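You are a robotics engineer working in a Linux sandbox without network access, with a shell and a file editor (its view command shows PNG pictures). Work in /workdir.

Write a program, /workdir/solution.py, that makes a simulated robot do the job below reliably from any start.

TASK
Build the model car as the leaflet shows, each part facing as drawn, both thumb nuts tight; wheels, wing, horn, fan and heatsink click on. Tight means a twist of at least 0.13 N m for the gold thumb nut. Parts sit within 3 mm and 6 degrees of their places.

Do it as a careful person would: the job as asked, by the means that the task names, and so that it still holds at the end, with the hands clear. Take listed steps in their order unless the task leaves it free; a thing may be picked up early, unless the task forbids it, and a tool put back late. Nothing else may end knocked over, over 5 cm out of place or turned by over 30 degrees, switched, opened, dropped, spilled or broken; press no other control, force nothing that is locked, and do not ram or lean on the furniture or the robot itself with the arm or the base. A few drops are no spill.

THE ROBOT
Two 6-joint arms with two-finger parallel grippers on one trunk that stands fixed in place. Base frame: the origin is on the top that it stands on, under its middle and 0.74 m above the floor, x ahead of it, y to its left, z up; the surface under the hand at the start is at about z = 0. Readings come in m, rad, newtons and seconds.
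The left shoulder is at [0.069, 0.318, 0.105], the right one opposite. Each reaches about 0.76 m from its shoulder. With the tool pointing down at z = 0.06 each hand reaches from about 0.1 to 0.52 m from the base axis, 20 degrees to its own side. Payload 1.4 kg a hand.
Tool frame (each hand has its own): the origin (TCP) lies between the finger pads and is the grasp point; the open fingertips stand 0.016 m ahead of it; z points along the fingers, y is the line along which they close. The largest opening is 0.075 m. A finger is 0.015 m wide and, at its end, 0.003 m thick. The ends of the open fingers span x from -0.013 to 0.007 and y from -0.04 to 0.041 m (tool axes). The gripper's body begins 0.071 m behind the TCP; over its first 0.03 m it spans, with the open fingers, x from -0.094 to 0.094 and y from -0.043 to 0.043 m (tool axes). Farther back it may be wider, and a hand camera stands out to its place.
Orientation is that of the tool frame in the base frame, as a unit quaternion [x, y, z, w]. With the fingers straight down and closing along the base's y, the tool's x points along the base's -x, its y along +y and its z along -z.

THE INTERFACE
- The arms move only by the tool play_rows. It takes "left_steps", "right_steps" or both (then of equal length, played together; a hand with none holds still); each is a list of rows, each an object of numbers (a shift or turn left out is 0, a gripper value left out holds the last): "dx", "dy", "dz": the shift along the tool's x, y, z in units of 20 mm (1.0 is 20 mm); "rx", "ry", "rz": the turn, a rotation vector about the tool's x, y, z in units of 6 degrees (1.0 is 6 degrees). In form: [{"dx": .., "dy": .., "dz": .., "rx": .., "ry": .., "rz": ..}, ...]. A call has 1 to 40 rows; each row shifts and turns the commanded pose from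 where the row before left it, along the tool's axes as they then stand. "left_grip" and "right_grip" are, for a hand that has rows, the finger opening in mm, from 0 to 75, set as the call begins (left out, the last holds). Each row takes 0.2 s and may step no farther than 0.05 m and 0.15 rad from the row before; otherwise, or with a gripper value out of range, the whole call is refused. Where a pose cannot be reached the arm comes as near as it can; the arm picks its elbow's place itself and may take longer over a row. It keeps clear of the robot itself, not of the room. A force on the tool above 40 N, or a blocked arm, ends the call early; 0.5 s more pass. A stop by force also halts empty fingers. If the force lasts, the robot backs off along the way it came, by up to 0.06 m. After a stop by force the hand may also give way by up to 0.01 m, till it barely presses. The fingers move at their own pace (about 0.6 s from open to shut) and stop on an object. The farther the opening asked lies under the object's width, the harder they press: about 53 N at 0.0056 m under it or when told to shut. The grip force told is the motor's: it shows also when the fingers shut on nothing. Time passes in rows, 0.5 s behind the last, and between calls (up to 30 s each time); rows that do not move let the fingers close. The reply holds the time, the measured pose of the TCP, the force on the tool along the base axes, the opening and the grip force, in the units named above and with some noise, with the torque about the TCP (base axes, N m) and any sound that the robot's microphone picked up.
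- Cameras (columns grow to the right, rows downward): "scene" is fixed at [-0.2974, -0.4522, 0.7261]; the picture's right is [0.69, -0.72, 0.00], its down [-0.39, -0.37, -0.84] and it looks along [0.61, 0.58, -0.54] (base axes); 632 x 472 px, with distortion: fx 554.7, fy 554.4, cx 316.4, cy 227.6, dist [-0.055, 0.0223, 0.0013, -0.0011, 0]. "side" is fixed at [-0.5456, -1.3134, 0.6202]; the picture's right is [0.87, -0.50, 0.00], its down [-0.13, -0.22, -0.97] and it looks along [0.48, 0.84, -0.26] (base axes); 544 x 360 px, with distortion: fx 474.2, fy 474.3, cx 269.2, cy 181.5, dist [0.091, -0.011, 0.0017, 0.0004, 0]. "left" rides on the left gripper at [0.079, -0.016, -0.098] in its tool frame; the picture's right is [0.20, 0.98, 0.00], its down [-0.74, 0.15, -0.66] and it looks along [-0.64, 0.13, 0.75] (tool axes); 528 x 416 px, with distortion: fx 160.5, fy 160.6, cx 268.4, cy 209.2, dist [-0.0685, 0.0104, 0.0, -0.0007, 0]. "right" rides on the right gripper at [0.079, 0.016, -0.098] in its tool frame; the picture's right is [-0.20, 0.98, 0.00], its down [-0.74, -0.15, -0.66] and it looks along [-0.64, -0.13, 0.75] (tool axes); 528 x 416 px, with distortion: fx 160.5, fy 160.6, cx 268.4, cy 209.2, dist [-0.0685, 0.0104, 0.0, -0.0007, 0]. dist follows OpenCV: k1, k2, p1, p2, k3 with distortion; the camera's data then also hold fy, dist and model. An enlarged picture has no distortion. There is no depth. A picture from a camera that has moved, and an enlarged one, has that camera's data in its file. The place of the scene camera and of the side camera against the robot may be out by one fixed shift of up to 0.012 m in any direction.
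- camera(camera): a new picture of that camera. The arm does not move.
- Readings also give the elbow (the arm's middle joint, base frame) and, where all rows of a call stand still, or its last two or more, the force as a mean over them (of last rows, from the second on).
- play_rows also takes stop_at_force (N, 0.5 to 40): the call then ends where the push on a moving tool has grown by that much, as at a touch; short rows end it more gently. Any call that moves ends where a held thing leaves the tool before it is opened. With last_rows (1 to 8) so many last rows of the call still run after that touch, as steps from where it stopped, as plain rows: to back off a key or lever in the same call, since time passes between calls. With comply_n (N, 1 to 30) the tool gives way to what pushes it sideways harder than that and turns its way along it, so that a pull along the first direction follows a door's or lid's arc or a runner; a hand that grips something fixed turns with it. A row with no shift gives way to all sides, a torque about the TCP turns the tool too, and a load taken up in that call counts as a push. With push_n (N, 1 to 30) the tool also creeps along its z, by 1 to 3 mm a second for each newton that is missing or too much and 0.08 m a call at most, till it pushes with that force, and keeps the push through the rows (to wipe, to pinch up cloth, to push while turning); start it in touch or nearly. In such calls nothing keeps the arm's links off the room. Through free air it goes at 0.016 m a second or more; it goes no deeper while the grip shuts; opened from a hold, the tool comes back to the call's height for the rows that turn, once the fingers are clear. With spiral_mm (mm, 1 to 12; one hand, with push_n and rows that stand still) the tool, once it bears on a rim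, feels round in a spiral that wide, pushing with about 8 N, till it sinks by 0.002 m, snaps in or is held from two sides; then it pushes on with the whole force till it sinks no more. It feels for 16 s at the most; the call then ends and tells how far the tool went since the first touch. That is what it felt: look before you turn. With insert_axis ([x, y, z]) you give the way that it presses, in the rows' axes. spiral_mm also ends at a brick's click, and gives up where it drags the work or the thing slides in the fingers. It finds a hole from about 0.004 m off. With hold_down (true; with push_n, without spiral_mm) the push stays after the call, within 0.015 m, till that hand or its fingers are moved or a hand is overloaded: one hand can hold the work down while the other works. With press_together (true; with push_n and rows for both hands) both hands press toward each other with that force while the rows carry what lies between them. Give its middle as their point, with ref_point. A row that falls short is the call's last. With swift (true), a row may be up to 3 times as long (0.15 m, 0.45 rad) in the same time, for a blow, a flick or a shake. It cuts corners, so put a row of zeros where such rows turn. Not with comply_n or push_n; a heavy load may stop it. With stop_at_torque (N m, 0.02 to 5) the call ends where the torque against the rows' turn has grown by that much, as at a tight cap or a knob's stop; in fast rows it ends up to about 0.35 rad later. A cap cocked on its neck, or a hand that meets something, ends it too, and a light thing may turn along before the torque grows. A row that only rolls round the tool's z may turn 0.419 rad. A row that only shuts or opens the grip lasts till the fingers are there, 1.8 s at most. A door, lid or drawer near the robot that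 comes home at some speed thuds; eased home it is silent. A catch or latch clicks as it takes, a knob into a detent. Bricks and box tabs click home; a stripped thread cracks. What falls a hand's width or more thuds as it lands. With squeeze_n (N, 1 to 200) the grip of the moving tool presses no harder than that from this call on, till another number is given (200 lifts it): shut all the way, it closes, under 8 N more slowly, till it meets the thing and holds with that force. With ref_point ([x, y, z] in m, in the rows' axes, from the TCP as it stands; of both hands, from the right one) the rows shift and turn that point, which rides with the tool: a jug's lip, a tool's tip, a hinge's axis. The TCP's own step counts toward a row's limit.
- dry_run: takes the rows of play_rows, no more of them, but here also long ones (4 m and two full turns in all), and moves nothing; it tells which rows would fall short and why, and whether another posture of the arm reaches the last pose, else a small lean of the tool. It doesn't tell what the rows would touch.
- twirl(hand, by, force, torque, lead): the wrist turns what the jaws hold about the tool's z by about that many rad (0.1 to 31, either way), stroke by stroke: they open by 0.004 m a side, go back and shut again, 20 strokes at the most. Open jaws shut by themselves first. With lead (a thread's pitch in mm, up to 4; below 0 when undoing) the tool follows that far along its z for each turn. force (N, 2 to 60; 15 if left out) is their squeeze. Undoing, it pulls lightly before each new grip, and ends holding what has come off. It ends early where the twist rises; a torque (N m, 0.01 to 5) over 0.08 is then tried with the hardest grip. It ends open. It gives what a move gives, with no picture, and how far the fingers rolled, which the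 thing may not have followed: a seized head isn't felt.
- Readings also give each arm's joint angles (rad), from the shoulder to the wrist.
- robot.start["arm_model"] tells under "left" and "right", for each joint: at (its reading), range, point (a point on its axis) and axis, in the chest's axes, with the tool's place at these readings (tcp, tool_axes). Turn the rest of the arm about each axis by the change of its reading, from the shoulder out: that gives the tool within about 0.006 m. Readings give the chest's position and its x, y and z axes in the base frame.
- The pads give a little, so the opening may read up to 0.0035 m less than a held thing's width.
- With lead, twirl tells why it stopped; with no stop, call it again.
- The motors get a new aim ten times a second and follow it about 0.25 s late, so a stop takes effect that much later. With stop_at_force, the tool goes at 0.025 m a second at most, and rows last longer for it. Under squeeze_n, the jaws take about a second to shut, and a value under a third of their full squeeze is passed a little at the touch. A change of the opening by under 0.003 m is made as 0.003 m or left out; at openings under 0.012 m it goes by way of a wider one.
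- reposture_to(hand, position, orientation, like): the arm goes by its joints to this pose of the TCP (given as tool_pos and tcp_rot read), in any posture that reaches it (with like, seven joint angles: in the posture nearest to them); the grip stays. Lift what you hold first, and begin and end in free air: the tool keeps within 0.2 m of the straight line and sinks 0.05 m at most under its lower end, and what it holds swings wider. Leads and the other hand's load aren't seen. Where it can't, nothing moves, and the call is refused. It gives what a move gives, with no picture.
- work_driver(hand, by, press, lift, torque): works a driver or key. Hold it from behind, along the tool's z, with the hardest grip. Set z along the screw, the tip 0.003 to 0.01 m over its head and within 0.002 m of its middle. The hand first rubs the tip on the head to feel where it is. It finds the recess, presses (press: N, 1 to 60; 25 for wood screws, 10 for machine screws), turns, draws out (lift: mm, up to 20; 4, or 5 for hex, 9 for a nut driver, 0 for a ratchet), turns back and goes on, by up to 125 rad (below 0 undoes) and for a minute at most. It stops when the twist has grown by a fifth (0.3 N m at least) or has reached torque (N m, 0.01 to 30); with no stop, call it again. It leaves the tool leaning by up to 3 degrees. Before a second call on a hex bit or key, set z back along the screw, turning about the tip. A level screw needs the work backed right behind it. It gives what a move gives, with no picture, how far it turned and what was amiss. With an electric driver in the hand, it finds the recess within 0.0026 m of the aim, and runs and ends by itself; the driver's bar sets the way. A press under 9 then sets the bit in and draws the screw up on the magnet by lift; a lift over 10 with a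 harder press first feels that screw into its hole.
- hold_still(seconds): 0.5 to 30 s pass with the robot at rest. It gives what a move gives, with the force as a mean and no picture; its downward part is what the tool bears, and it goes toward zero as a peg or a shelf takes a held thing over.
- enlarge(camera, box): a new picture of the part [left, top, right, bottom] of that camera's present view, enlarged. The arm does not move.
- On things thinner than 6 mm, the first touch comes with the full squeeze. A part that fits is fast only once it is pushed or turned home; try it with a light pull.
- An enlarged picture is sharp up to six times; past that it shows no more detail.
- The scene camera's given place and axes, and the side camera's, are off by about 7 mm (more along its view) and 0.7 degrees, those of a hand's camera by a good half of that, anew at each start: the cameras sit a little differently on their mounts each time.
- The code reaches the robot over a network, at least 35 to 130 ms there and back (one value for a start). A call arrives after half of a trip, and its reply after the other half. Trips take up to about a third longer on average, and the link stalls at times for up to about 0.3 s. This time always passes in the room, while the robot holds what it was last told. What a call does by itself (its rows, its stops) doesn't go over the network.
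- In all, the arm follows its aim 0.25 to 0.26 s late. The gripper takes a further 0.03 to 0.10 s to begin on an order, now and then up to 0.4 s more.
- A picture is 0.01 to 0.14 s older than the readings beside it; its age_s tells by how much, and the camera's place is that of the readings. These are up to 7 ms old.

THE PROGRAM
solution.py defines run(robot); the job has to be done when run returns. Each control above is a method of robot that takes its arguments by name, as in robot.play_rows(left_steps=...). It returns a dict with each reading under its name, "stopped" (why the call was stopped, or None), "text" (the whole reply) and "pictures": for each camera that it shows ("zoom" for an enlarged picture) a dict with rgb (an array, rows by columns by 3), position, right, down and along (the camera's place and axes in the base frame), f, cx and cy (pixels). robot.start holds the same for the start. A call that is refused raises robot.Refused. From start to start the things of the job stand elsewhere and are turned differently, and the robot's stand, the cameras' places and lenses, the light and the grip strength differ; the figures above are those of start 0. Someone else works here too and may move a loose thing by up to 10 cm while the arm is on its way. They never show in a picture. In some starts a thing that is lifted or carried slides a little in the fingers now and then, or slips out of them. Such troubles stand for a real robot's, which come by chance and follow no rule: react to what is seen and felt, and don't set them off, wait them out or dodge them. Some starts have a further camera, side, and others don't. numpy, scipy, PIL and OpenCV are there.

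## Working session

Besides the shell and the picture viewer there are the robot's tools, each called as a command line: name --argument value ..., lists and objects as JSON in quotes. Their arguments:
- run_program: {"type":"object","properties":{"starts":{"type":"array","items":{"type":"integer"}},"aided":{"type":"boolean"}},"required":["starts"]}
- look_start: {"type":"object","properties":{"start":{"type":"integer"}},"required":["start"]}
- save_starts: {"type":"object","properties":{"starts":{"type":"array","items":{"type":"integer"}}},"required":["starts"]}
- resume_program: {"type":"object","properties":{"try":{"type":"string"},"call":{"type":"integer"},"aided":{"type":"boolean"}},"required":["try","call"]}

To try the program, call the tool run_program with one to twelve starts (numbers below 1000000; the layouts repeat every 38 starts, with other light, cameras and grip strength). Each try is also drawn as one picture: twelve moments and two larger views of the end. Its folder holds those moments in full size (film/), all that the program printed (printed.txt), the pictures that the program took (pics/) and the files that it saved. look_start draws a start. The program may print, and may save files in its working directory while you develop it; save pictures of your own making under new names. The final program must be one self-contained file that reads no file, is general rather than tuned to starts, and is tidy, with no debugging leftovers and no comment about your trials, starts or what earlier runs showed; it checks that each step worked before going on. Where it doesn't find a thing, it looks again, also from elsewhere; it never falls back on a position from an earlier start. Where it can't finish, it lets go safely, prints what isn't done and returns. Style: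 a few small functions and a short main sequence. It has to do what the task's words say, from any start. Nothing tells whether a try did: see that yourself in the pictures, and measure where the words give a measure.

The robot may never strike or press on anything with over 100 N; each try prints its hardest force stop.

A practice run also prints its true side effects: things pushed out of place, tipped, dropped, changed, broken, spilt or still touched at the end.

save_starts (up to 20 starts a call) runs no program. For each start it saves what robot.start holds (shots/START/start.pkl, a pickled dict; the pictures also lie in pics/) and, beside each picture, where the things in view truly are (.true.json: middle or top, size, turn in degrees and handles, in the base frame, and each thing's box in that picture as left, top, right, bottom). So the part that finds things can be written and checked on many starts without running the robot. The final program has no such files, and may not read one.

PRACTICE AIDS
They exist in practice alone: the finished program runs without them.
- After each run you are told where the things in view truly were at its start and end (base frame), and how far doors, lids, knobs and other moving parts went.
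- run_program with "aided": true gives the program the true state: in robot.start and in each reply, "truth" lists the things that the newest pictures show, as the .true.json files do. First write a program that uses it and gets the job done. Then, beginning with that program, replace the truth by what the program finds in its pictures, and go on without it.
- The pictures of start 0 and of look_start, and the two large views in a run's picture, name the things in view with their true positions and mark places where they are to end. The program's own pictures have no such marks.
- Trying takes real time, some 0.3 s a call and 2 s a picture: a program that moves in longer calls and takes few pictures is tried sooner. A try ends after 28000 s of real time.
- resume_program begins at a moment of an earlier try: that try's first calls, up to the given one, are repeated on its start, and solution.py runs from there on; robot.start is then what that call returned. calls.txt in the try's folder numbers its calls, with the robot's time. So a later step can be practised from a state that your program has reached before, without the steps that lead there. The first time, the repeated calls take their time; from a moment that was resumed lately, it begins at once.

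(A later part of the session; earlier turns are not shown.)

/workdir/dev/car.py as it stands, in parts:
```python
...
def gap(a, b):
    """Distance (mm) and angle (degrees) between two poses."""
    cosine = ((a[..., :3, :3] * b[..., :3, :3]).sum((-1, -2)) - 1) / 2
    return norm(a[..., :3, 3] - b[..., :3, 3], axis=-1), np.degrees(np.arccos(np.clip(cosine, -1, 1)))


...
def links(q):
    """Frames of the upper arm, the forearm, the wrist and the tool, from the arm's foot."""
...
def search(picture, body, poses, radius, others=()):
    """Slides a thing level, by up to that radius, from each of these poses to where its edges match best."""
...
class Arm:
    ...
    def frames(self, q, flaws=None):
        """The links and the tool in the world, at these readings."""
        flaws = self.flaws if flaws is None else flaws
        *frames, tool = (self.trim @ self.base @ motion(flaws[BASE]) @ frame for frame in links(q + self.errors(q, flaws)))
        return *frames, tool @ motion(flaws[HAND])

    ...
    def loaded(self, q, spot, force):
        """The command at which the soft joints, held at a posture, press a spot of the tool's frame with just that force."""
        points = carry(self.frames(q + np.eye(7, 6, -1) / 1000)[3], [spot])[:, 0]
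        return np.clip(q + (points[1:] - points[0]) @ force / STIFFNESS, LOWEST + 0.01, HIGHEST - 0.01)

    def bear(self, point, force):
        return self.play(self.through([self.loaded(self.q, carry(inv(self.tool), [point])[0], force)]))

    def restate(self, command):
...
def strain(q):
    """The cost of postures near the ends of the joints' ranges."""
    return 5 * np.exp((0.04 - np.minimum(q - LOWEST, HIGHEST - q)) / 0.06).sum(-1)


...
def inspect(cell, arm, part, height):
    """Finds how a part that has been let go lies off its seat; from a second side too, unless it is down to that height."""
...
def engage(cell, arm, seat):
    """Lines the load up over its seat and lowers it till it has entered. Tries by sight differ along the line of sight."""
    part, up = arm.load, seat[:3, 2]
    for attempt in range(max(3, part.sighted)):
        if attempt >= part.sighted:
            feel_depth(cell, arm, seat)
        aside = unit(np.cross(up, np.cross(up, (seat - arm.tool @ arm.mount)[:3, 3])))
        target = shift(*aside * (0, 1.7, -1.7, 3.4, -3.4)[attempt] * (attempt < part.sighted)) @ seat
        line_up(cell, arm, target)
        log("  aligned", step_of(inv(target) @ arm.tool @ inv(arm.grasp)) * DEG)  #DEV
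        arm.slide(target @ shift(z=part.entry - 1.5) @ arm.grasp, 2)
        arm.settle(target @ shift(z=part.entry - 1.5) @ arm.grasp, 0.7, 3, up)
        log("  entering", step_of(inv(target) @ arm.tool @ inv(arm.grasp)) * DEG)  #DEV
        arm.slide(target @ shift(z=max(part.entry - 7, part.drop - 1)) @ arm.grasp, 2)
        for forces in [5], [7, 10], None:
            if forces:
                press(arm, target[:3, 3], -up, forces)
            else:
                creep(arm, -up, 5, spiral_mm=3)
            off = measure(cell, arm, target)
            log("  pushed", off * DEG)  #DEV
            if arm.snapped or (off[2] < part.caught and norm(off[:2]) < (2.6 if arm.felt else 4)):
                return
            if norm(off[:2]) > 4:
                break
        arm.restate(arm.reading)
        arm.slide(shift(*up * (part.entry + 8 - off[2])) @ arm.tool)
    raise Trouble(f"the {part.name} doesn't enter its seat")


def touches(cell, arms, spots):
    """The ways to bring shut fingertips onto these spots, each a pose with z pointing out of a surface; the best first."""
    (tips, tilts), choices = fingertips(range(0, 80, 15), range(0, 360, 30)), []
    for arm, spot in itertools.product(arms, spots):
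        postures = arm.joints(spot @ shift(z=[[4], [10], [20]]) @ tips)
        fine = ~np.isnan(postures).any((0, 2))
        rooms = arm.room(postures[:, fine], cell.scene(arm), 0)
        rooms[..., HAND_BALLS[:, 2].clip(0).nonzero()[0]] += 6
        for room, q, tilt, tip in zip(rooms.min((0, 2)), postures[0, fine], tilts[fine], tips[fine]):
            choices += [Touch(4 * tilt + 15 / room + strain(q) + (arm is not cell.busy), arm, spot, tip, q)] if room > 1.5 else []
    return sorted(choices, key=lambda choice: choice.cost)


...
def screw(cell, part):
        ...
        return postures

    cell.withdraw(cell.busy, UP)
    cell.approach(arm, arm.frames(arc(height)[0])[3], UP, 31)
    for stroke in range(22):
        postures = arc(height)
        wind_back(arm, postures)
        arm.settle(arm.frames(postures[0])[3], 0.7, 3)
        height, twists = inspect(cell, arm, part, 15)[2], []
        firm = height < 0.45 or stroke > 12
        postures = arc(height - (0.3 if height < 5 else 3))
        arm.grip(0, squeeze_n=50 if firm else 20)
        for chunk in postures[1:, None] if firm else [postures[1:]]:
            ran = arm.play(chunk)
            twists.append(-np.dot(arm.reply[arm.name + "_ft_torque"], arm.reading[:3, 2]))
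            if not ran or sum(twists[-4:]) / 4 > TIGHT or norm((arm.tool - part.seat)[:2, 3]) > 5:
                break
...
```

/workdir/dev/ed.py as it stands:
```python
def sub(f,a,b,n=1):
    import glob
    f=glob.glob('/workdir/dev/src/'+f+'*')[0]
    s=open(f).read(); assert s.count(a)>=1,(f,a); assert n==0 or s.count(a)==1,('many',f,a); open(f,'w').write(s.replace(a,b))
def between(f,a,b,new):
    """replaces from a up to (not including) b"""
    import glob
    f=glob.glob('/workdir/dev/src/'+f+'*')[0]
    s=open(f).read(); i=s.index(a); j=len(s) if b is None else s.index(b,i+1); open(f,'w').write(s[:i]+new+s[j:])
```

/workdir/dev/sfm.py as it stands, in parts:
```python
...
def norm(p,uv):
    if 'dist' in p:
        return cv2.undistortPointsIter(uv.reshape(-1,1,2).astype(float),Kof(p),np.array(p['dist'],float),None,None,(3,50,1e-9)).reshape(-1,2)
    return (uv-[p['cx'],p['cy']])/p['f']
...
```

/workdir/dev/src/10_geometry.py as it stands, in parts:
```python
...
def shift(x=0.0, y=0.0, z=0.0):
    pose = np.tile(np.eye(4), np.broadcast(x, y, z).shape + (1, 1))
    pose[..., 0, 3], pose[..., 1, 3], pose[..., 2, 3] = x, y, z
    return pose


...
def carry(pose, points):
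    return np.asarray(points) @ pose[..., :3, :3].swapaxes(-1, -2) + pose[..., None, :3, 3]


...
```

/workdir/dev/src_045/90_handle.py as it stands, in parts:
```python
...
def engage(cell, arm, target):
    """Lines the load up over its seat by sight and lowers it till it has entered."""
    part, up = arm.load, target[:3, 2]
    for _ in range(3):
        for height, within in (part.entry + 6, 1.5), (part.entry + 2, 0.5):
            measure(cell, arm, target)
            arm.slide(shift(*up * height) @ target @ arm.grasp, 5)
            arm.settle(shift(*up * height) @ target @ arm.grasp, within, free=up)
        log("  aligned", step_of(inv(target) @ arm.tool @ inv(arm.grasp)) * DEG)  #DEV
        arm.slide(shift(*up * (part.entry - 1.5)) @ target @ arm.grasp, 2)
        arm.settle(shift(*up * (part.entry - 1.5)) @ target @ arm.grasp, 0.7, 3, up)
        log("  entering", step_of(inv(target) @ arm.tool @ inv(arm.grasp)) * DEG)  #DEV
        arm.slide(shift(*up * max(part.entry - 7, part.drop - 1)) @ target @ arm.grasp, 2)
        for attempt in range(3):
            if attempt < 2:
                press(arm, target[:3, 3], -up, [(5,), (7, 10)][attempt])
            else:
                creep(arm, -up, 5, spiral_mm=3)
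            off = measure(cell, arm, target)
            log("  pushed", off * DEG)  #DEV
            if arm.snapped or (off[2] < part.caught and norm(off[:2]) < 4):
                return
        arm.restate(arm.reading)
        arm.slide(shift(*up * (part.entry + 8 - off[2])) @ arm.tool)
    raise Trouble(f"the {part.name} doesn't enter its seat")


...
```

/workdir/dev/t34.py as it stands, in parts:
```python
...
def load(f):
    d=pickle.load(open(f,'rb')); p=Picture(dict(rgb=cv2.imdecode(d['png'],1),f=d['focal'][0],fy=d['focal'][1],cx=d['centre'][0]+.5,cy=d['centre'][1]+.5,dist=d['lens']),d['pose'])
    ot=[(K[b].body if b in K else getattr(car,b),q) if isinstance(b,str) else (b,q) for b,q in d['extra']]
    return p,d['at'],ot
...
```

View /tmp/a.png

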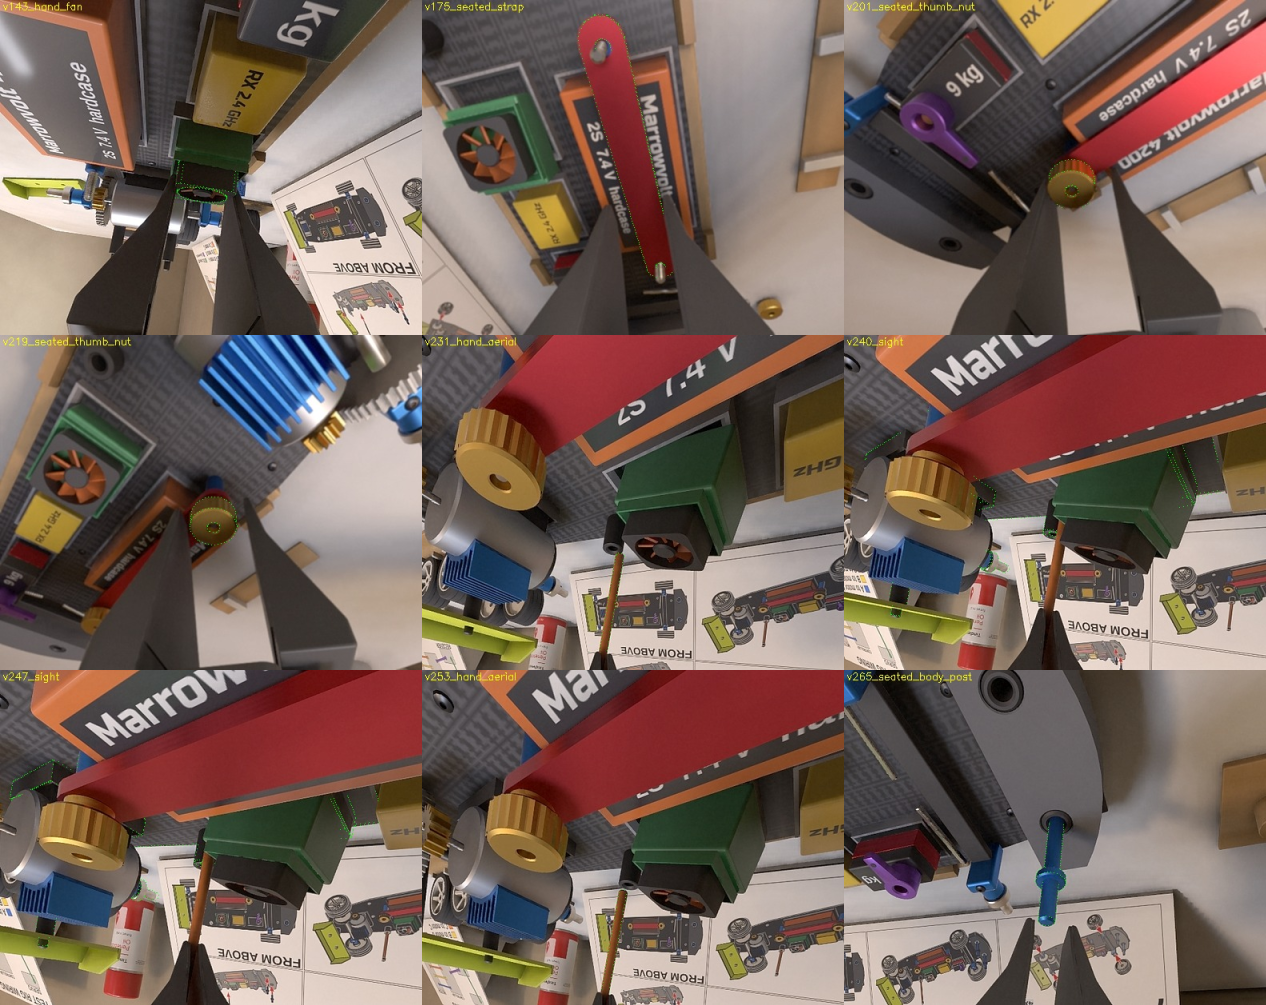

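```bash
cd /workdir/runs/049_start231; python3 - <<'E'
import cv2,numpy as np,glob
ims=[]
for n in range(231,240):
    f=glob.glob(f'v{n}_*.jpg')[0]; im=cv2.imread(f)[190:340,190:340]; im=cv2.resize(im,None,fx=2.8,fy=2.8,interpolation=cv2.INTER_CUBIC); cv2.putText(im,f[:4],(3,14),0,.5,(0,255,255),1); ims.append(im)
cv2.imwrite('/tmp/a.png',np.vstack([np.hstack(ims[i:i+3]) for i in (0,3,6)]))
E
cd /workdir; grep -n "aerial" dev/src/30_models.py | cut -c1-220; grep -n "rod(4[0-9]\|hole(4[0-9]" dev/src/30_models.py | cut -c1-220; for s in 228 229 230 232 233 234 235 239; do echo == $s; awk '/plan aerial/{p=1} p{print} /FITTED aerial|GIVEUP aerial/{p=0}' runs/049_start$s/log.txt | grep "plan \|felt\|pushed\|INSPECT\|bore\|adapted\|CRASH" | sed 's/  */ /g; s/\[ /[/g; s/ t[0-9]* c[0-9]*\]/]/' | cut -c1-120 | head -14; done
```

```text
130:    aerial = rod(0, 0, 2.2, 0, 105.5, "orange") + rod(0, 0, 3, 105.5, 112, "black")
150:              Part("aerial", aerial, shift(46, -82, DECK), 24, [((0, 0, z), "y", 4.4) for z in (50, 70, 90)], 16, "", "orange",
19:    solids += rod(46, -82, 5.7, DECK, DECK + 16.1, "black") + hole(46, -82, 2.75, DECK + 16.1)
== 228
[971] plan aerial left total 0.75 seat way [0. 0. 38.] width 4.4 tilt 12.0 skew 0.0 cost 0.75
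[1005] bore 3 moved [-0.37 0.16 -0.34] 0.17 F [-1.3, 0.3, 1.7]
[1007] felt [-0.22 3.76 17.27] further 1.61 ray [0.61 -0.09 -0.79]
[1023] bore 5 moved [0.21 -0.03 -7. ] 0.8 F [6.1, -2.5, 2.7]
[1025] pushed [-0.41 0.15 0.55 -0.09 1.61 0.22]
[1028] INSPECT aerial [0.66 0.24 0.66 0.64] 0.74 [-0.7 0.32 -0. 0.64 -1.12 0.59]
== 229
[1057] plan aerial left total 1.03 seat way [0. 0. 38.] width 4.4 tilt 24.0 skew 0.0 cost 1.03
[1098] bore 3 moved [-0.37 0.33 -0.4 ] 0.06 F [-7.1, 5.2, -0.3]
[1100] felt [-0.02 4.49 17.18] further 1.78 ray [0.59 -0.45 -0.66]
[1116] bore 5 moved [0.29 0.71 -9.55] 0.41 F [2.9, -1.9, 3.9]
[1118] pushed [0.46 0.33 -1.95 0.13 1.03 0.13]
[1122] INSPECT aerial [0.71 0.72 0.67 0.67] 0.68 [-1.1 -0.11 -1.2 0.44 -2.9 0.75]
== 230
[1181] plan aerial left total 1.27 seat way [0. 0. 38.] width 4.4 tilt 36.0 skew 0.0 cost 1.27
[1209] bore 3 moved [-0.59 0.04 -1.03] 0.29 F [-3.7, 4.0, 2.1]
[1211] felt [3.06 3.71 17.52] further 2.87 ray [0.67 -0.52 -0.53]
[1229] bore 5 moved [0.05 0.37 -9.54] 0.46 F [1.9, -2.3, 1.4]
[1231] CRASH Traceback (most recent call last):
 return mount(cell, adapted(cell, hold)) if hold.seated else set_down(cell, hold)
== 232
[1627] plan aerial left total 0.93 seat way [0. 0. 38.] width 4.4 tilt 24.0 skew 0.0 cost 0.93
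[1661] bore 3 moved [-0.26 0.11 -0. ] 0.02 F [1.6, -1.3, 4.5]
[1663] felt [0.79 3.82 17.68] further 2.41 ray [0.72 -0.02 -0.7 ]
[1676] bore 5 moved [0.35 0.19 -6.57] 0.7 F [1.5, -0.8, 0.9]
[1678] pushed [1.35 -0.29 4.25 -0.68 0.2 0.04]
[1682] INSPECT aerial [0.31 0.33 0.31 0.34] 0.72 [-0.92 -0.31 -0.53 0.78 -2.23 -1.34]
== 233
[1351] plan aerial left total 0.93 seat way [0. 0. 38.] width 4.4 tilt 24.0 skew 0.0 cost 0.93
[1387] bore 3 moved [-0.15 0.39 -0.19] 0.19 F [-1.5, -0.1, 3.2]
[1389] felt [2.04 3.32 17.11] further 1.6 ray [0.72 0.07 -0.69]
[1401] bore 5 moved [-0.03 0.38 -5.27] 0.59 F [2.0, 0.4, 2.2]
[1403] pushed [0.48 -0.29 2.02 -0.51 0.65 0.23]
[1407] INSPECT aerial [0.6 0.61 0.57 0.61] 0.69 [-0.82 0.03 -0.7 0.44 -2.22 0.34]
== 234
[1224] plan aerial left total 0.93 seat way [0. 0. 38.] width 4.4 tilt 24.0 skew 0.0 cost 0.93
[1255] bore 3 moved [-0.24 0.57 -0.27] 0.14 F [-0.4, -0.1, 1.9]
[1257] felt [1.76 3.91 17.99] further 2.98 ray [0.69 -0.28 -0.67]
[1280] bore 5 moved [0.06 0.16 -9.8 ] 1.03 F [-0.7, 0.8, 0.3]
[1282] pushed [-0.13 -0.18 -1.6 -0.2 1.35 0.32]
[1286] INSPECT aerial [0.57 0.55 0.03 0.56] 0.74 [-0.48 -0.25 -0.08 0.21 -0.65 0.59]
== 235
[1477] plan aerial left total 0.95 seat way [0. 0. 38.] width 4.4 tilt 24.0 skew 0.0 cost 0.95
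[1513] bore 3 moved [-0.15 0.07 -0.48] 0.13 F [-0.5, 0.3, 4.0]
[1515] felt [3.1 5.48 17.66] further 2.53 ray [0.6 -0.45 -0.66]
[1531] bore 5 moved [-0.01 0.28 -8.93] 0.4 F [-1.7, 2.4, 1.0]
[1533] CRASH Traceback (most recent call last):
 return mount(cell, adapted(cell, hold)) if hold.seated else set_down(cell, hold)
== 239
[1086] plan aerial left total 0.79 seat way [0. 0. 38.] width 4.4 tilt 12.0 skew 0.0 cost 0.79
[1125] bore 3 moved [-0.06 0.37 -0. ] 0.11 F [-0.4, -0.6, 2.8]
[1127] felt [0.36 4.42 16.79] further 0.99 ray [0.59 -0.07 -0.8 ]
[1142] bore 5 moved [-0.3 -0.1 -8.41] 0.7 F [-0.6, 0.8, 0.4]
[1144] pushed [0.08 -0.54 0.05 -0.35 1.2 0.08]
[1147] INSPECT aerial [0.65 0.23 0.66 0.66] 0.72 [-0.59 -0.08 -0. -0.32 -0.94 0.71]
```

View /tmp/a.png

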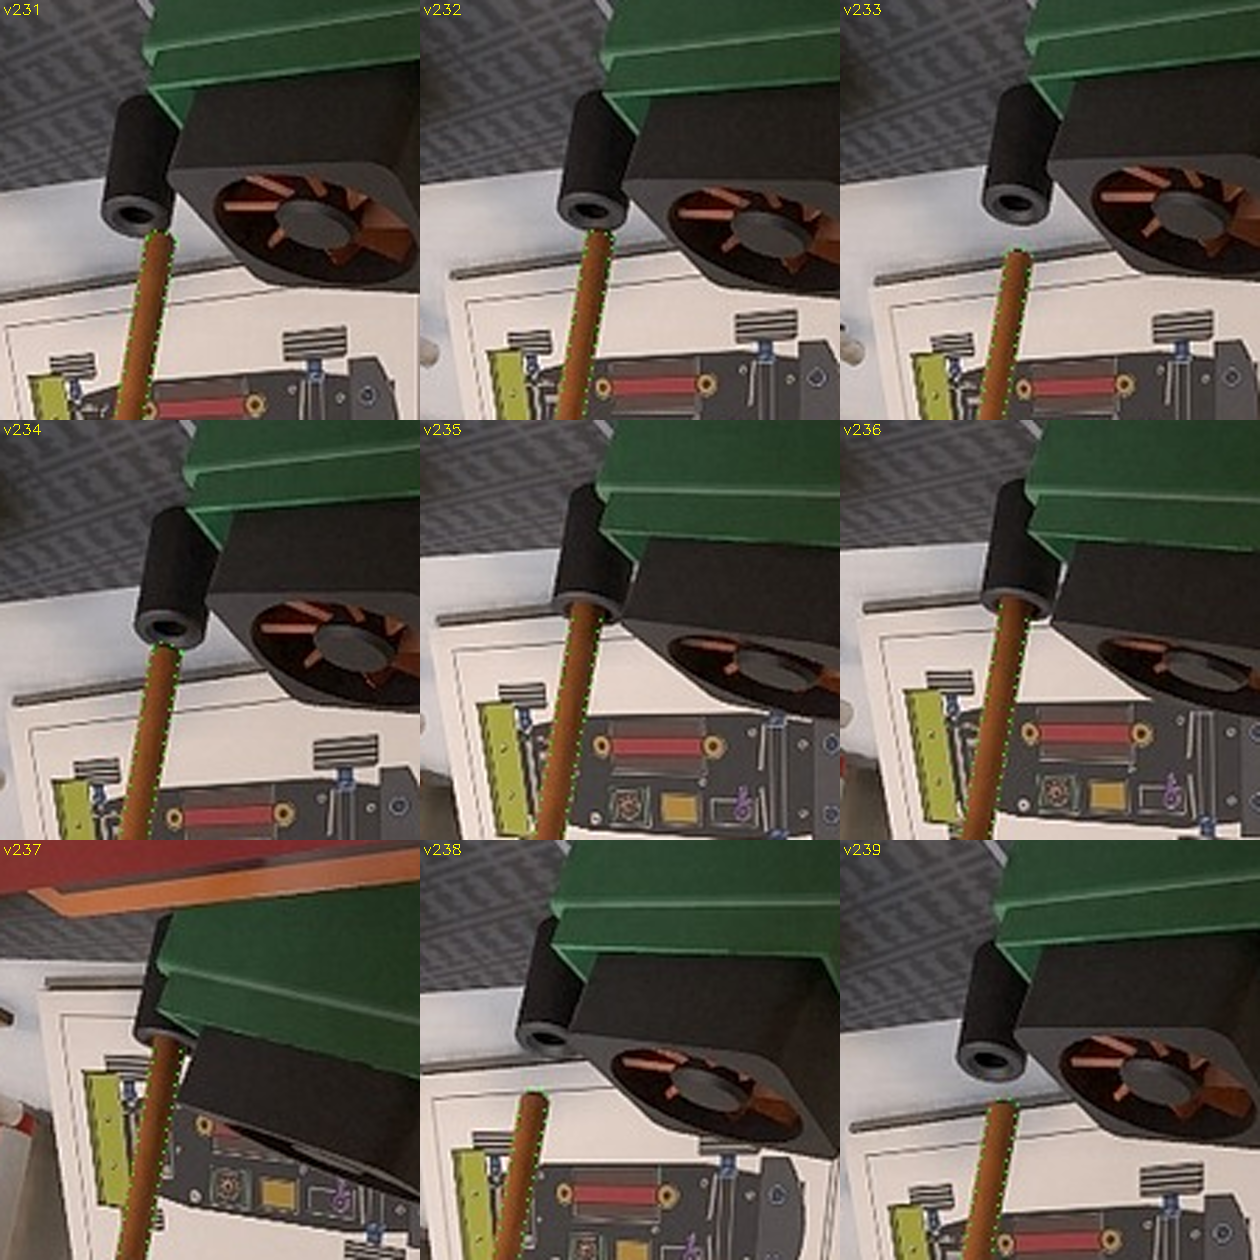

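```bash
cd /workdir; sed -n 100,160p dev/src/30_models.py | cut -c1-200; python3 - <<'E'
import glob,re,numpy as np
for f in sorted(glob.glob('runs/04[2-9]*/log.txt')):
    cur=None; ev=[]
    for l in open(f):
        m=re.search(r'plan (aerial|body post)',l)
        if m: cur=m[1]; ev=[]
        elif ' plan ' in l: cur=None
        if not cur: continue
        if ' pushed ' in l:
            v=np.array(l.split('pushed')[1].strip(' []\n').split(),float); ev.append(f'({np.hypot(*v[:2]):.1f},z{v[2]:.1f})')
        if ' felt ' in l: ev.append('felt')
        if 'INSPECT' in l: v=np.array(l.split('[')[-1].strip(' ]\n').split(),float); ev.append(f'I({np.hypot(*v[:2]):.1f},z{v[2]:.1f})')
        if 'FITTED' in l or 'TROUBLE' in l:
            if any(float(x)>2.0 for x in re.findall(r'(?<!I)\(([\d.]+),',' '.join(ev))): print(f.split('/')[1],cur,*ev[:12],l.split(']',1)[1].strip()[:40])
            ev=[]
E
```

```text
def heatsink():
    def arch(y):
        return np.sqrt(19.6 ** 2 - y ** 2) - 11.4

    fins = [solid for y in np.arange(-3.5, 4) * 3.98 for solid in box(0, y, 30, 1.4, arch(y) - 1, 17, "blue")]
    ys = np.linspace(-14.6, 14.6, 5)
    return fins + [solid for a, b in zip(ys, ys[1:]) for solid in along_x(
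        [(a, arch(a) - 1.5), (b, arch(b) - 1.5), (b, arch(b)), (a, arch(a))], -15, 15, "blue")]


def kit():
    """The parts in the leaflet's order."""
    servo = filleted(1, box(0, 0, 20, 40, 0, 28, "black")) + box(0, 0, 20.3, 40.3, 8.5, 20, "red") + rod(0, 10, 3, 28, 34, "gold")
    controller = filleted(1.2, box(0, 0, 34, 40, 0, 20, "green")) + rim(0, 0, 29, 29, [(0, 20), (0, 22), (2.4, 24), (2.4, 20)], "green")
    motor = box(0, 0, 40, 30, 0, 14, "black") + across(0, 26, rod(0, 0, 18, -25, 25, "steel") + rod(0, 0, 16, 25, 27.5, "black")
                                                       + rod(0, 0, 1.5, -34, -25, "steel") + rod(0, 0, 8, -41, -34, "gold"))
    battery = filleted(2, box(0, 0, 46, 94, 0, 24, "orange")) + box(0, 0, 37, 86.5, 24, 24.1, "black")
    corner = np.array([(14, 12), (12, 14), (-12, 14), (-14, 12)])
    fan = prism(np.r_[corner, -corner], 0, 12, "black") + hole(0, 0, 12.35, 12, "rotor")
    horn = rod(0, 0, 8, 0, 11, "purple") + hole(0, 0, 3.4, 11)
    horn += prism(np.array([(-24, -2.4), (-6, -4.4), (-6, 4.4), (-24, 2.4)]), 7.8, 11, "purple")
    side = np.array([(62, -18.5), (62, 6), (41, 17.3), (21, 23.3)])
    bumper = prism(np.r_[side, [(0, 25.2)], side[::-1] * (-1, 1)], 0, 15, "foam") + mirrored(hole(30, 0, 7.5, 15))
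    end = 8.5 * np.c_[np.cos(np.linspace(0, np.pi, 7)), np.sin(np.linspace(0, np.pi, 7))] + (0, 60.5)
    strap = prism(np.r_[end, -end], 0, 4, "red") + hole(0, 59, 2.9, 4) + hole(0, -59, 2.9, 4)
    nut = rod(0, 0, 6.5, 0, 4.7, "gold") + rod(0, 0, 11, 4.7, 14, "gold") + hole(0, 0, 3, 14)
    wing = box(0, 1.7, 140.6, 37.6, 0, 2.5, "lime") + along_x([(-17, 0), (-18.2, 2.8), (-26.2, 14.4), (-27.8, 13.2)], -70.3, 70.3, "lime")
    wing += mirrored(along_x([(-26.8, 0), (20.4, 0), (20.4, 8), (-1.3, 21.5), (-28.5, 21.5)], 70.3, 72.5, "lime") + hole(25, 0, 3.25, 2.5))
    aerial = rod(0, 0, 2.2, 0, 105.5, "orange") + rod(0, 0, 3, 105.5, 112, "black")
    post = rod(0, 0, 3.42, 0, 70, "blue") + rod(0, 0, 6.45, 47.4, 50.2, "blue")
    wheel = rod(0, 0, 28.6, 0, 2, "black", 29) + rod(0, 0, 29, 2, 23, "black") + rod(0, 0, 29, 23, 25, "black", 28.6)
    wheel += hole(0, 0, 22.15, 0, "white") + hole(0, 0, 22.15, 25, "white")
    parts = [
        Part("servo", servo, shift(31, 68, DECK), 1, [((0, 0, 19), "x", 20), ((0, 0, 19), "y", 40)], 8, "", "dark red"),
        Part("receiver", filleted(1.5, box(0, 0, 26, 36, 0, 17, "yellow")), shift(31, 14, DECK), 2,
             [((0, 0, 12.5), "x", 26), ((0, 0, 12.5), "y", 36)], 8, "", "yellow", drop=2),
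        Part("speed controller", controller, shift(31, -42, DECK), 2, [((0, 0, 15), "x", 34), ((0, 0, 15), "y", 40)], 8, "", "green"),
        Part("motor", motor, shift(2, -126, DECK), 1, [((0, 0, 26), "y", 36), ((0, 0, 32), "x", 52.5)], 8, "", "grey yellow dark"),
        Part("battery", battery, shift(-28, -7, DECK), 2, [((0, y, 15), "x", 46) for y in (0, 14, 30)], 8, "", "orange dark"),
        Part("fan", fan, shift(31, -42, DECK + 20), 4, [((0, 0, 10), "x", 28)], 4, "click", "dark orange"),
        Part("horn", horn, shift(31, 78, DECK + 28), 1, [((0, 0, 7), "y", 16)], 6, "click", "purple", caught=3, sighted=0),
        Part("heatsink", heatsink(), shift(2, -126, DECK + 37.3), 2, [((0, 0, 11), "x", 30), ((0, 0, 10), "y", 29.2)], 7, "click", "blue",
             sighted=3),
        Part("bumper", bumper, shift(0, 160, DECK), 1, [((0, 3.3, 8), "y", 43.7)], 14, "", "grey dark"),
        Part("strap", strap, shift(-28, -7, DECK + 24), 2, [((0, y, 3), "x", 17) for y in (0, 56)], 15, "", "red", shift(-145, 0, 10), 4)]
    parts += [Part("thumb nut", nut, shift(-28, y, DECK + 27.4), 24, [((0, 0, 9.5), "y", 22)], 11, "thread", "yellow", lean=0) for y in (52, -66)]
    parts += [Part("wing", wing, shift(0, -188, DECK + 62), 1, [((0, -22.8, 9), (0, 4, 3), 2.2), ((71.4, -10, 13), "x", 2.2), ((-71.4, -10, 13), "x", 2.2)],
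                   8, "poke", "lime"),
              Part("aerial", aerial, shift(46, -82, DECK), 24, [((0, 0, z), "y", 4.4) for z in (50, 70, 90)], 16, "", "orange",
                   shift(85, 260, 5), sighted=0)]
    parts += [Part("body post", post, shift(x, 160, DECK), 24, [((0, 0, z), "y", 6.9) for z in (35, 65)], 14, "", "blue",
                   shift(85, y, 5), sighted=0) for x, y in ((30, 310), (-30, 360))]
    for out, x in (-1, 50), (1, 130):
        facing = turn("y", out * np.pi / 2)
        parts += [Part("wheel", wheel, shift(out * 65.3, y, AXLE) @ facing, 24, [((24, 0, 12.5), (0, 0, 1), 25)], 15, "pinch", "dark",
                       shift(x - out * 12.5, slot, 34) @ facing, 5, caught=7.5, sighted=5) for y, slot in ((FRONT, -291), (REAR, -360))]
    return parts


042_start97 aerial (4.7,z10.9) (1.0,z7.4) I(0.2,z-4.0) FITTED aerial
045_start116 aerial (3.7,z0.9) I(5.1,z0.0) TROUBLE no free way for the left arm
046_start136 aerial felt felt (3.4,z5.7) I(4.0,z-0.4) I(1.8,z1.9) TROUBLE the aerial is not on its seat
046_start136 body post felt (2.3,z2.1) I(0.3,z0.1) FITTED body post
046_start136 body post felt (2.1,z0.8) I(0.2,z-0.3) FITTED body post
046_start138 aerial felt felt (3.3,z5.1) I(0.8,z-0.7) FITTED aerial
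046_start140 aerial felt felt (1.2,z23.9) (1.3,z24.3) (3.6,z7.1) I(2.8,z-0.8) I(2.8,z-0.8) FITTED aerial
046_start143 body post felt (2.1,z2.4) I(0.1,z-0.3) FITTED body post
049_start233 body post felt (2.2,z1.2) I(0.3,z0.1) FITTED body post
049_start233 body post felt (2.4,z2.7) I(0.2,z-0.5) FITTED body post
049_start234 body post felt (0.7,z13.6) (0.8,z13.6) (3.2,z-2.1) felt (1.3,z3.7) I(0.2,z-0.3) FITTED body post
```

```bash
cd /workdir/dev; python3 - <<'E'
from ed import *
sub('90','norm(off[:2]) < (2.6 if arm.felt else 4))','norm(off[:2]) < 4)')
sub('90','height, twists = inspect(cell, arm, part, 15)[2], []','height, twists = max(0, inspect(cell, arm, part, 15)[2]), []')
E
cd ..;  X="suspect\|\] view \|direct \|CMP\|slid\|rack\|sight" N=200 dev/at 049_start236 925 1560 > /tmp/o.txt; head -75 /tmp/o.txt; echo ...; tail -n 12 /tmp/o.txt
```

```text
[927] stroke 9 True [0.11 0.09 0.07 0.08 0.07 0.09 0.12 0.09 0.07 0.08 0.06 0.09 0.1 0.11 0.09 0.13 0.12 0.1 0.1 0.08 0.12 0.15 0.11 0.12 0.
[932] FITTED thumb nut
[932] plan wing left total 8.19 seat way [28.19 -10.26 40. ] width 2.2 tilt 12.0 skew 0.0 cost 8.19
[938] look wing [0.27 0.27 0.32] [-0.64 -11.44 -0.29 0.06 0.55 -179.7 ] at [63.56 -163.19 -0.29 -0.24 0.31 -91.85]
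[938] moved [11.46 179.7 ] nan
[938] TROUBLE the wing doesn't lie as it seemed to 
[938] dislodge wing 11.3 inf None
[938] plan wing left total 15.81 [-104.44 -259.64] way [60. 0. 40.] width 2.2 tilt 9.0 skew 0.0 cost 11.91
[945] look wing [0.34 0.34 0.28] [-0.33 1.11 -1.44 -0.21 0.52 0.35] at [64.67 -162.89 -1.44 0.25 0.57 -91.5 ]
[949] look wing [0.37 0.37 0.3 ] [0.16 -1.24 1.32 -0.11 -0.26 -0.38] at [63.43 -163.03 -0.12 -0.04 0.45 -91.88]
[952] gripped 1.4 of 2.2 opening 26.2 [-0.4 0.12 -0.68]
[962] in hand 0.59 [-2.66 0.41 0.1 -0.05 2.5 -0.21]
[964] in hand 0.31 [-1.33 0.68 -2.85 1.04 -2.16 -1.68]
[969] crept 3 {} moved [0.1 -0.1 -0.52] F [0.0, 0.0, 6.8]
[972] plan wing left total 6.88 seat way [0. 0. 38.] width 2.2 tilt 12.0 skew 0.0 cost 6.88
[977] look wing [0.43 0.43 0.43] [2.07 -2.65 0.8 0.08 -0.06 -1.15] at [-106.45 -254.22 0.8 0.11 0.09 155.07]
[982] look wing [0.44 0.44 0.41] [-0.83 0.6 -0.46 0.13 -0.03 -0.25] at [-105.95 -255.11 0.34 0.19 0.26 154.81]
[989] gripped 1.7 of 2.2 opening 26.2 [-0.77 -0.03 -1.49]
[991] in hand 0.38 [-1.37 0.33 -0.95 -0.5 3.47 -0.46]
[994] in hand 0.51 [0.04 -0.16 -0.09 0.08 0.14 -0.09]
[996] in hand 0.49 [0.18 -0.1 -0.38 0.07 0.32 0.03]
[999] aligned [0.02 0.01 8.94 -0.03 0.14 -0.08]
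[1000] entering [-0.02 -0.16 7.98 -0.05 0. -0.22]
[1002] bore 5 moved [-1.7 0.63 -0.78] 0.74 F [1.6, -0.3, 4.4]
[1004] in hand 0.52 [0.22 0. -0.29 0.22 0.04 -0.13]
[1004] pushed [0.19 0.3 4.07 0.04 -0.28 0.33]
[1008] INSPECT wing [0.55 0.55 0.56 0.53] 0.51 [0.61 0.98 0.88 -3.18 -0.27 0.34]
[1008] touch left [-28. 25. 61.] 0.0 8.21
[1017] touch right [0. -188. 97.5] 30.0 4.69
[1026] bore 7 moved [-1.05 -0.57 -2.64] 0.68 F [-1.0, -0.4, 6.7]
[1027] bore 13 moved [-2.42 -2.11 -6.66] 1.59 F [-2.1, -2.3, 10.8]
[1028] NOTE right stopped in row 3 (right hand): the arm was blocked (hand on something outside) F [-1.0, -1.9, -1.1]
[1028] bore 17 moved [4.06 2.74 3.13] 1.29 F [-1.0, -1.9, -1.1]
[1037] PUSHED? 0.0 [0. 0. 0. 0. 0. 0.]
[1037] INSPECT wing [0. 0. 0. 0.] 0.0 [0.61 0.98 0.88 -3.18 -0.27 0.34]
[1040] INSPECT wing [0.66 0.66 0.65 0.63] 0.6 [0.19 0.53 2.09 -2.1 0.41 0.34]
[1040] touch left [-28. 25. 61.] 0.0 8.43
[1048] touch right [0. -188. 97.5] 30.0 4.91
[1057] bore 7 moved [-1.15 -0.56 -2.7 ] 0.39 F [4.8, 7.6, 8.9]
[1058] NOTE right stopped in row 3 (right hand): the arm was blocked (hand on something outside) F [-0.3, 0.4, -0.4]
[1058] bore 13 moved [4.32 3.96 3.21] 1.83 F [-0.3, 0.4, -0.4]
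[1067] PUSHED? 0.0 [0. 0. 0. 0. 0. 0.]
[1067] INSPECT wing [0. 0. 0. 0.] 0.0 [0.19 0.53 2.09 -2.1 0.41 0.34]
[1070] INSPECT wing [0.71 0.68 0.68 0.62] 0.68 [0.36 -0.54 1.76 -5.5 -0.58 0.2 ]
[1070] touch left [-28. 25. 61.] 0.0 8.37
[1078] touch right [0. -188. 97.5] 30.0 4.85
[1088] bore 7 moved [-1.43 -1.12 -4.21] 0.55 F [1.5, 3.4, 6.8]
[1089] bore 13 moved [-3.14 -1.76 -7.04] 1.17 F [2.6, 4.3, 14.4]
[1090] NOTE right stopped in row 3 (right hand): the arm was blocked (hand on something outside) F [0.1, -0.1, -0.7]
[1090] bore 17 moved [4.45 4.81 3.22] 2.42 F [0.1, -0.1, -0.7]
[1099] PUSHED? 0.0 [0. 0. 0. 0. 0. 0.]
[1099] INSPECT wing [0. 0. 0. 0.] 0.0 [0.36 -0.54 1.76 -5.5 -0.58 0.2 ]
[1102] INSPECT wing [0.66 0.64 0.65 0.63] 0.62 [-0.27 -0.37 1.76 -1.3 -0.5 0.06]
[1102] touch left [-28. 25. 61.] 0.0 8.36
[1110] touch right [0. -188. 97.5] 30.0 4.84
[1118] bore 7 moved [-1.48 -0.36 -3.71] 0.7 F [0.1, 0.4, 8.8]
[1119] bore 13 moved [-3.17 -1.61 -6.6 ] 1.48 F [1.3, 0.5, 13.2]
[1120] NOTE right stopped in row 3 (right hand): the arm was blocked (hand on something outside) F [0.4, 2.7, -0.3]
[1120] bore 17 moved [5. 4.99 4.24] 1.93 F [0.4, 2.7, -0.3]
[1129] PUSHED? 0.0 [0. 0. 0. 0. 0. 0.]
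[1129] INSPECT wing [0. 0. 0. 0.] 0.0 [-0.27 -0.37 1.76 -1.3 -0.5 0.06]
[1132] INSPECT wing [0.65 0.66 0.65 0.65] 0.64 [0.29 -0.68 2.45 -1.31 -0.01 0.08]
[1132] touch left [-28. 25. 61.] 0.0 8.51
[1143] touch right [0. -188. 97.5] 30.0 4.99
[1153] bore 7 moved [-0.93 -0. -1.92] 0.4 F [-3.8, -5.7, 4.0]
[1154] bore 13 moved [-2.7 -1.3 -5.82] 1.07 F [-4.6, -8.4, 10.2]
[1155] NOTE right stopped in row 3 (right hand): the arm was blocked (hand on something outside) F [-1.2, -1.9, -0.5]
[1155] bore 17 moved [4.11 4.6 4.24] 1.93 F [-1.2, -1.9, -0.5]
[1164] PUSHED? 0.0 [0. 0. 0. 0. 0. 0.]
[1164] INSPECT wing [0. 0. 0. 0.] 0.0 [0.29 -0.68 2.45 -1.31 -0.01 0.08]
[1167] INSPECT wing [0.7 0.71 0.7 0.71] 0.69 [0.34 -1.04 1.55 -2.1 -0.75 0.54]
[1167] touch left [-28. 25. 61.] 0.0 8.32
[1175] touch right [0. -188. 97.5] 30.0 4.8
[1185] bore 7 moved [-1.35 -1.08 -3.98] 0.78 F [0.9, 0.5, 7.7]
[1186] bore 13 moved [-2.48 -2.17 -6.28] 1.34 F [0.3, 1.5, 12.6]
...
[1507] bore 17 moved [3.83 3.72 3.46] 1.88 F [-1.0, -2.2, -1.0]
[1516] PUSHED? 0.0 [0. 0. 0. 0. 0. 0.]
[1516] INSPECT wing [0. 0. 0. 0.] 0.0 [0.09 -0.27 1.48 -0.71 -0.44 -0. ]
[1519] INSPECT wing [0.66 0.65 0.66 0.66] 0.63 [-0.21 -0.19 1.8 -1.2 -0.34 -0.05]
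[1519] touch left [-28. 25. 61.] 0.0 8.37
[1527] touch right [0. -188. 97.5] 30.0 4.85
[1536] bore 7 moved [-1.13 -0.56 -2.4 ] 0.48 F [0.5, 1.3, 6.7]
[1537] bore 13 moved [-2.51 -1.66 -5.59] 1.11 F [0.4, 1.7, 12.9]
[1538] NOTE right stopped in row 3 (right hand): the arm was blocked (hand on something outside) F [-0.5, -0.9, -1.4]
[1538] bore 17 moved [3.81 4.22 3.79] 1.74 F [-0.5, -0.9, -1.4]
[1546] GIVEUP wing
[1548] END 12 bad 2 ['wing']
```

```bash
cd /workdir/dev; cat > t44.py <<'E'
import pickle,glob,sys
from car import *
rows=[]
for f in sorted(glob.glob('/workdir/runs/04[4-9]*/trace.pkl')):
    with open(f,'rb') as h:
        prev={}
        while True:
            try: d=pickle.load(h)
            except EOFError: break
            c=d['cmd'][-1]; blocked='blocked' in (d['stopped'] or '')
            q=d['before'] if blocked else d['q']
            e=c-q; far,tu=gap(links(c)[3],links(q)[3])
            p=prev.get(d['arm']); step=gap(links(c)[3],links(p)[3])[0] if p is not None else 0
            if blocked or far>60: rows.append((blocked,round(far),round(tu),round(step),len(d['cmd']),e.round(2),f.split('/')[3],d['call'],(d['stopped'] or '')[:18],np.round(d['force'])))
            prev[d['arm']]=c
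B=[r for r in rows if r[0] and r[4]<8]; N=[r for r in rows if not r[0] and not r[8]]
print(len(B),len(N))
seen=set()
for r in B:
    if (r[6],r[1]//15) not in seen: print(*r[1:]); seen.add((r[6],r[1]//15))
print('not blocked, top by far')
for r in sorted(N,key=lambda r:-r[1])[:8]: print(*r[1:])
print('top by joint')
for j in range(6):
    r=max(N,key=lambda r:abs(r[5][j])); print(*r[1:])
print('top by step')
for r in sorted(N,key=lambda r:-r[3])[:4]: print(*r[1:])
E
python3 t44.py | cut -c1-160
```

```text
19 158
165 31 22 2 [-0.    0.19  0.12  0.22 -0.12 -0.  ] 046_start135 409 stopped in row 2 ( [1. 0. 2.]
134 26 25 2 [ 0.    0.14  0.09  0.22 -0.07  0.04] 049_start233 1342 stopped in row 2 ( [1. 1. 1.]
130 24 33 3 [ 0.    0.12  0.08  0.21 -0.07  0.04] 049_start236 1028 stopped in row 3 ( [-1. -2. -1.]
103 19 49 3 [ 0.    0.09  0.06  0.17 -0.05  0.03] 049_start236 1058 stopped in row 3 ( [-0.  0. -0.]
not blocked, top by far
203 45 211 15 [ 0.69  0.6  -0.38 -0.2  -0.07 -0.09] 047_start159 686  [-1. -0. -1.]
144 26 24 2 [ 0.    0.15  0.12  0.18 -0.1  -0.  ] 046_start135 408  [ 1. -1. 25.]
143 27 25 2 [-0.    0.16  0.1   0.19 -0.1  -0.01] 045_start128 553  [-0.  1. 25.]
125 23 26 2 [-0.    0.13  0.09  0.19  0.03 -0.02] 046_start136 1192  [-3. -3. 18.]
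122 22 24 2 [-0.    0.13  0.1   0.15 -0.09 -0.  ] 046_start135 407  [-0.  1. 19.]
120 22 25 2 [-0.    0.14  0.07  0.16 -0.08 -0.  ] 045_start128 552  [ 1. -0. 19.]
114 22 17 2 [-0.    0.16  0.1   0.12  0.06  0.  ] 049_start229 387  [ 1. -0. 25.]
110 21 19 2 [-0.    0.15  0.07  0.08 -0.22 -0.  ] 045_start115 434  [ 0. -1. 25.]
top by joint
203 45 211 15 [ 0.69  0.6  -0.38 -0.2  -0.07 -0.09] 047_start159 686  [-1. -0. -1.]
203 45 211 15 [ 0.69  0.6  -0.38 -0.2  -0.07 -0.09] 047_start159 686  [-1. -0. -1.]
203 45 211 15 [ 0.69  0.6  -0.38 -0.2  -0.07 -0.09] 047_start159 686  [-1. -0. -1.]
66 0 46 11 [-0.    0.07  0.24 -0.31  0.   -0.  ] 047_start159 518  [ 1. -1. -0.]
106 20 19 2 [-0.    0.15  0.07  0.05  0.23  0.  ] 045_start115 370  [ 1. -1. 26.]
203 45 211 15 [ 0.69  0.6  -0.38 -0.2  -0.07 -0.09] 047_start159 686  [-1. -0. -1.]
top by step
203 45 211 15 [ 0.69  0.6  -0.38 -0.2  -0.07 -0.09] 047_start159 686  [-1. -0. -1.]
67 12 152 36 [-0.    0.03  0.04  0.13 -0.01 -0.03] 049_start238 361  [2. 2. 6.]
63 10 93 20 [-0.02  0.03  0.04  0.1   0.03 -0.03] 044_start93 171  [2. 4. 6.]
95 17 75 5 [ 0.    0.11  0.05  0.14 -0.06 -0.  ] 046_start135 410  [-3.  4. 17.]
```

```bash
cd /workdir/dev; python3 - <<'E'
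from ed import *
sub('50','''        """The command at which the soft joints, held at a posture, press a spot of the tool's frame with just that force."""
        points = carry(self.frames(q + np.eye(7, 6, -1) / 1000)[3], [spot])[:, 0]
        return np.clip(q + (points[1:] - points[0]) @ force / STIFFNESS, LOWEST + 0.01, HIGHEST - 0.01)
''','''        """The command at which the soft joints, held at a posture, press a spot of the tool's frame with just that force.
        The force is slanted where it would be too much for the wrist."""
        points = carry(self.frames(q + np.eye(7, 6, -1) / 1000)[3], [spot])[:, 0]
        yields = (points[1:] - points[0]) / STIFFNESS[:, None]
        excess = yields[3] @ force - np.clip(yields[3] @ force, -0.15, 0.15)
        return np.clip(q + yields @ (force - excess * yields[3] / (yields[3] @ yields[3])), LOWEST + 0.01, HIGHEST - 0.01)
''')
sub('90','''        for room, q, tilt, tip in zip(rooms.min((0, 2)), postures[0, fine], tilts[fine], tips[fine]):
            choices += [Touch(4 * tilt + 15 / room + strain(q) + (arm is not cell.busy), arm, spot, tip, q)] if room > 1.5 else []
''','''        levers = norm((arm.frames(postures[0, fine])[2] @ shift(z=-WRIST) - spot)[:, :2, 3], axis=1)
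        for room, q, leaning, tip in zip(rooms.min((0, 2)), postures[0, fine], 2 * tilts[fine] + levers / 40, tips[fine]):
            choices += [Touch(leaning + 15 / room + strain(q) + (arm is not cell.busy), arm, spot, tip, q)] if room > 1.5 else []
''')
E
cd ..;  X="suspect\|\] view \|direct \|CMP\|rack\|sight" N=200 dev/at 049_start232 1490 1626 | awk '/plan wing/{p=1} p' | head -70
```

```text
(no output)
```

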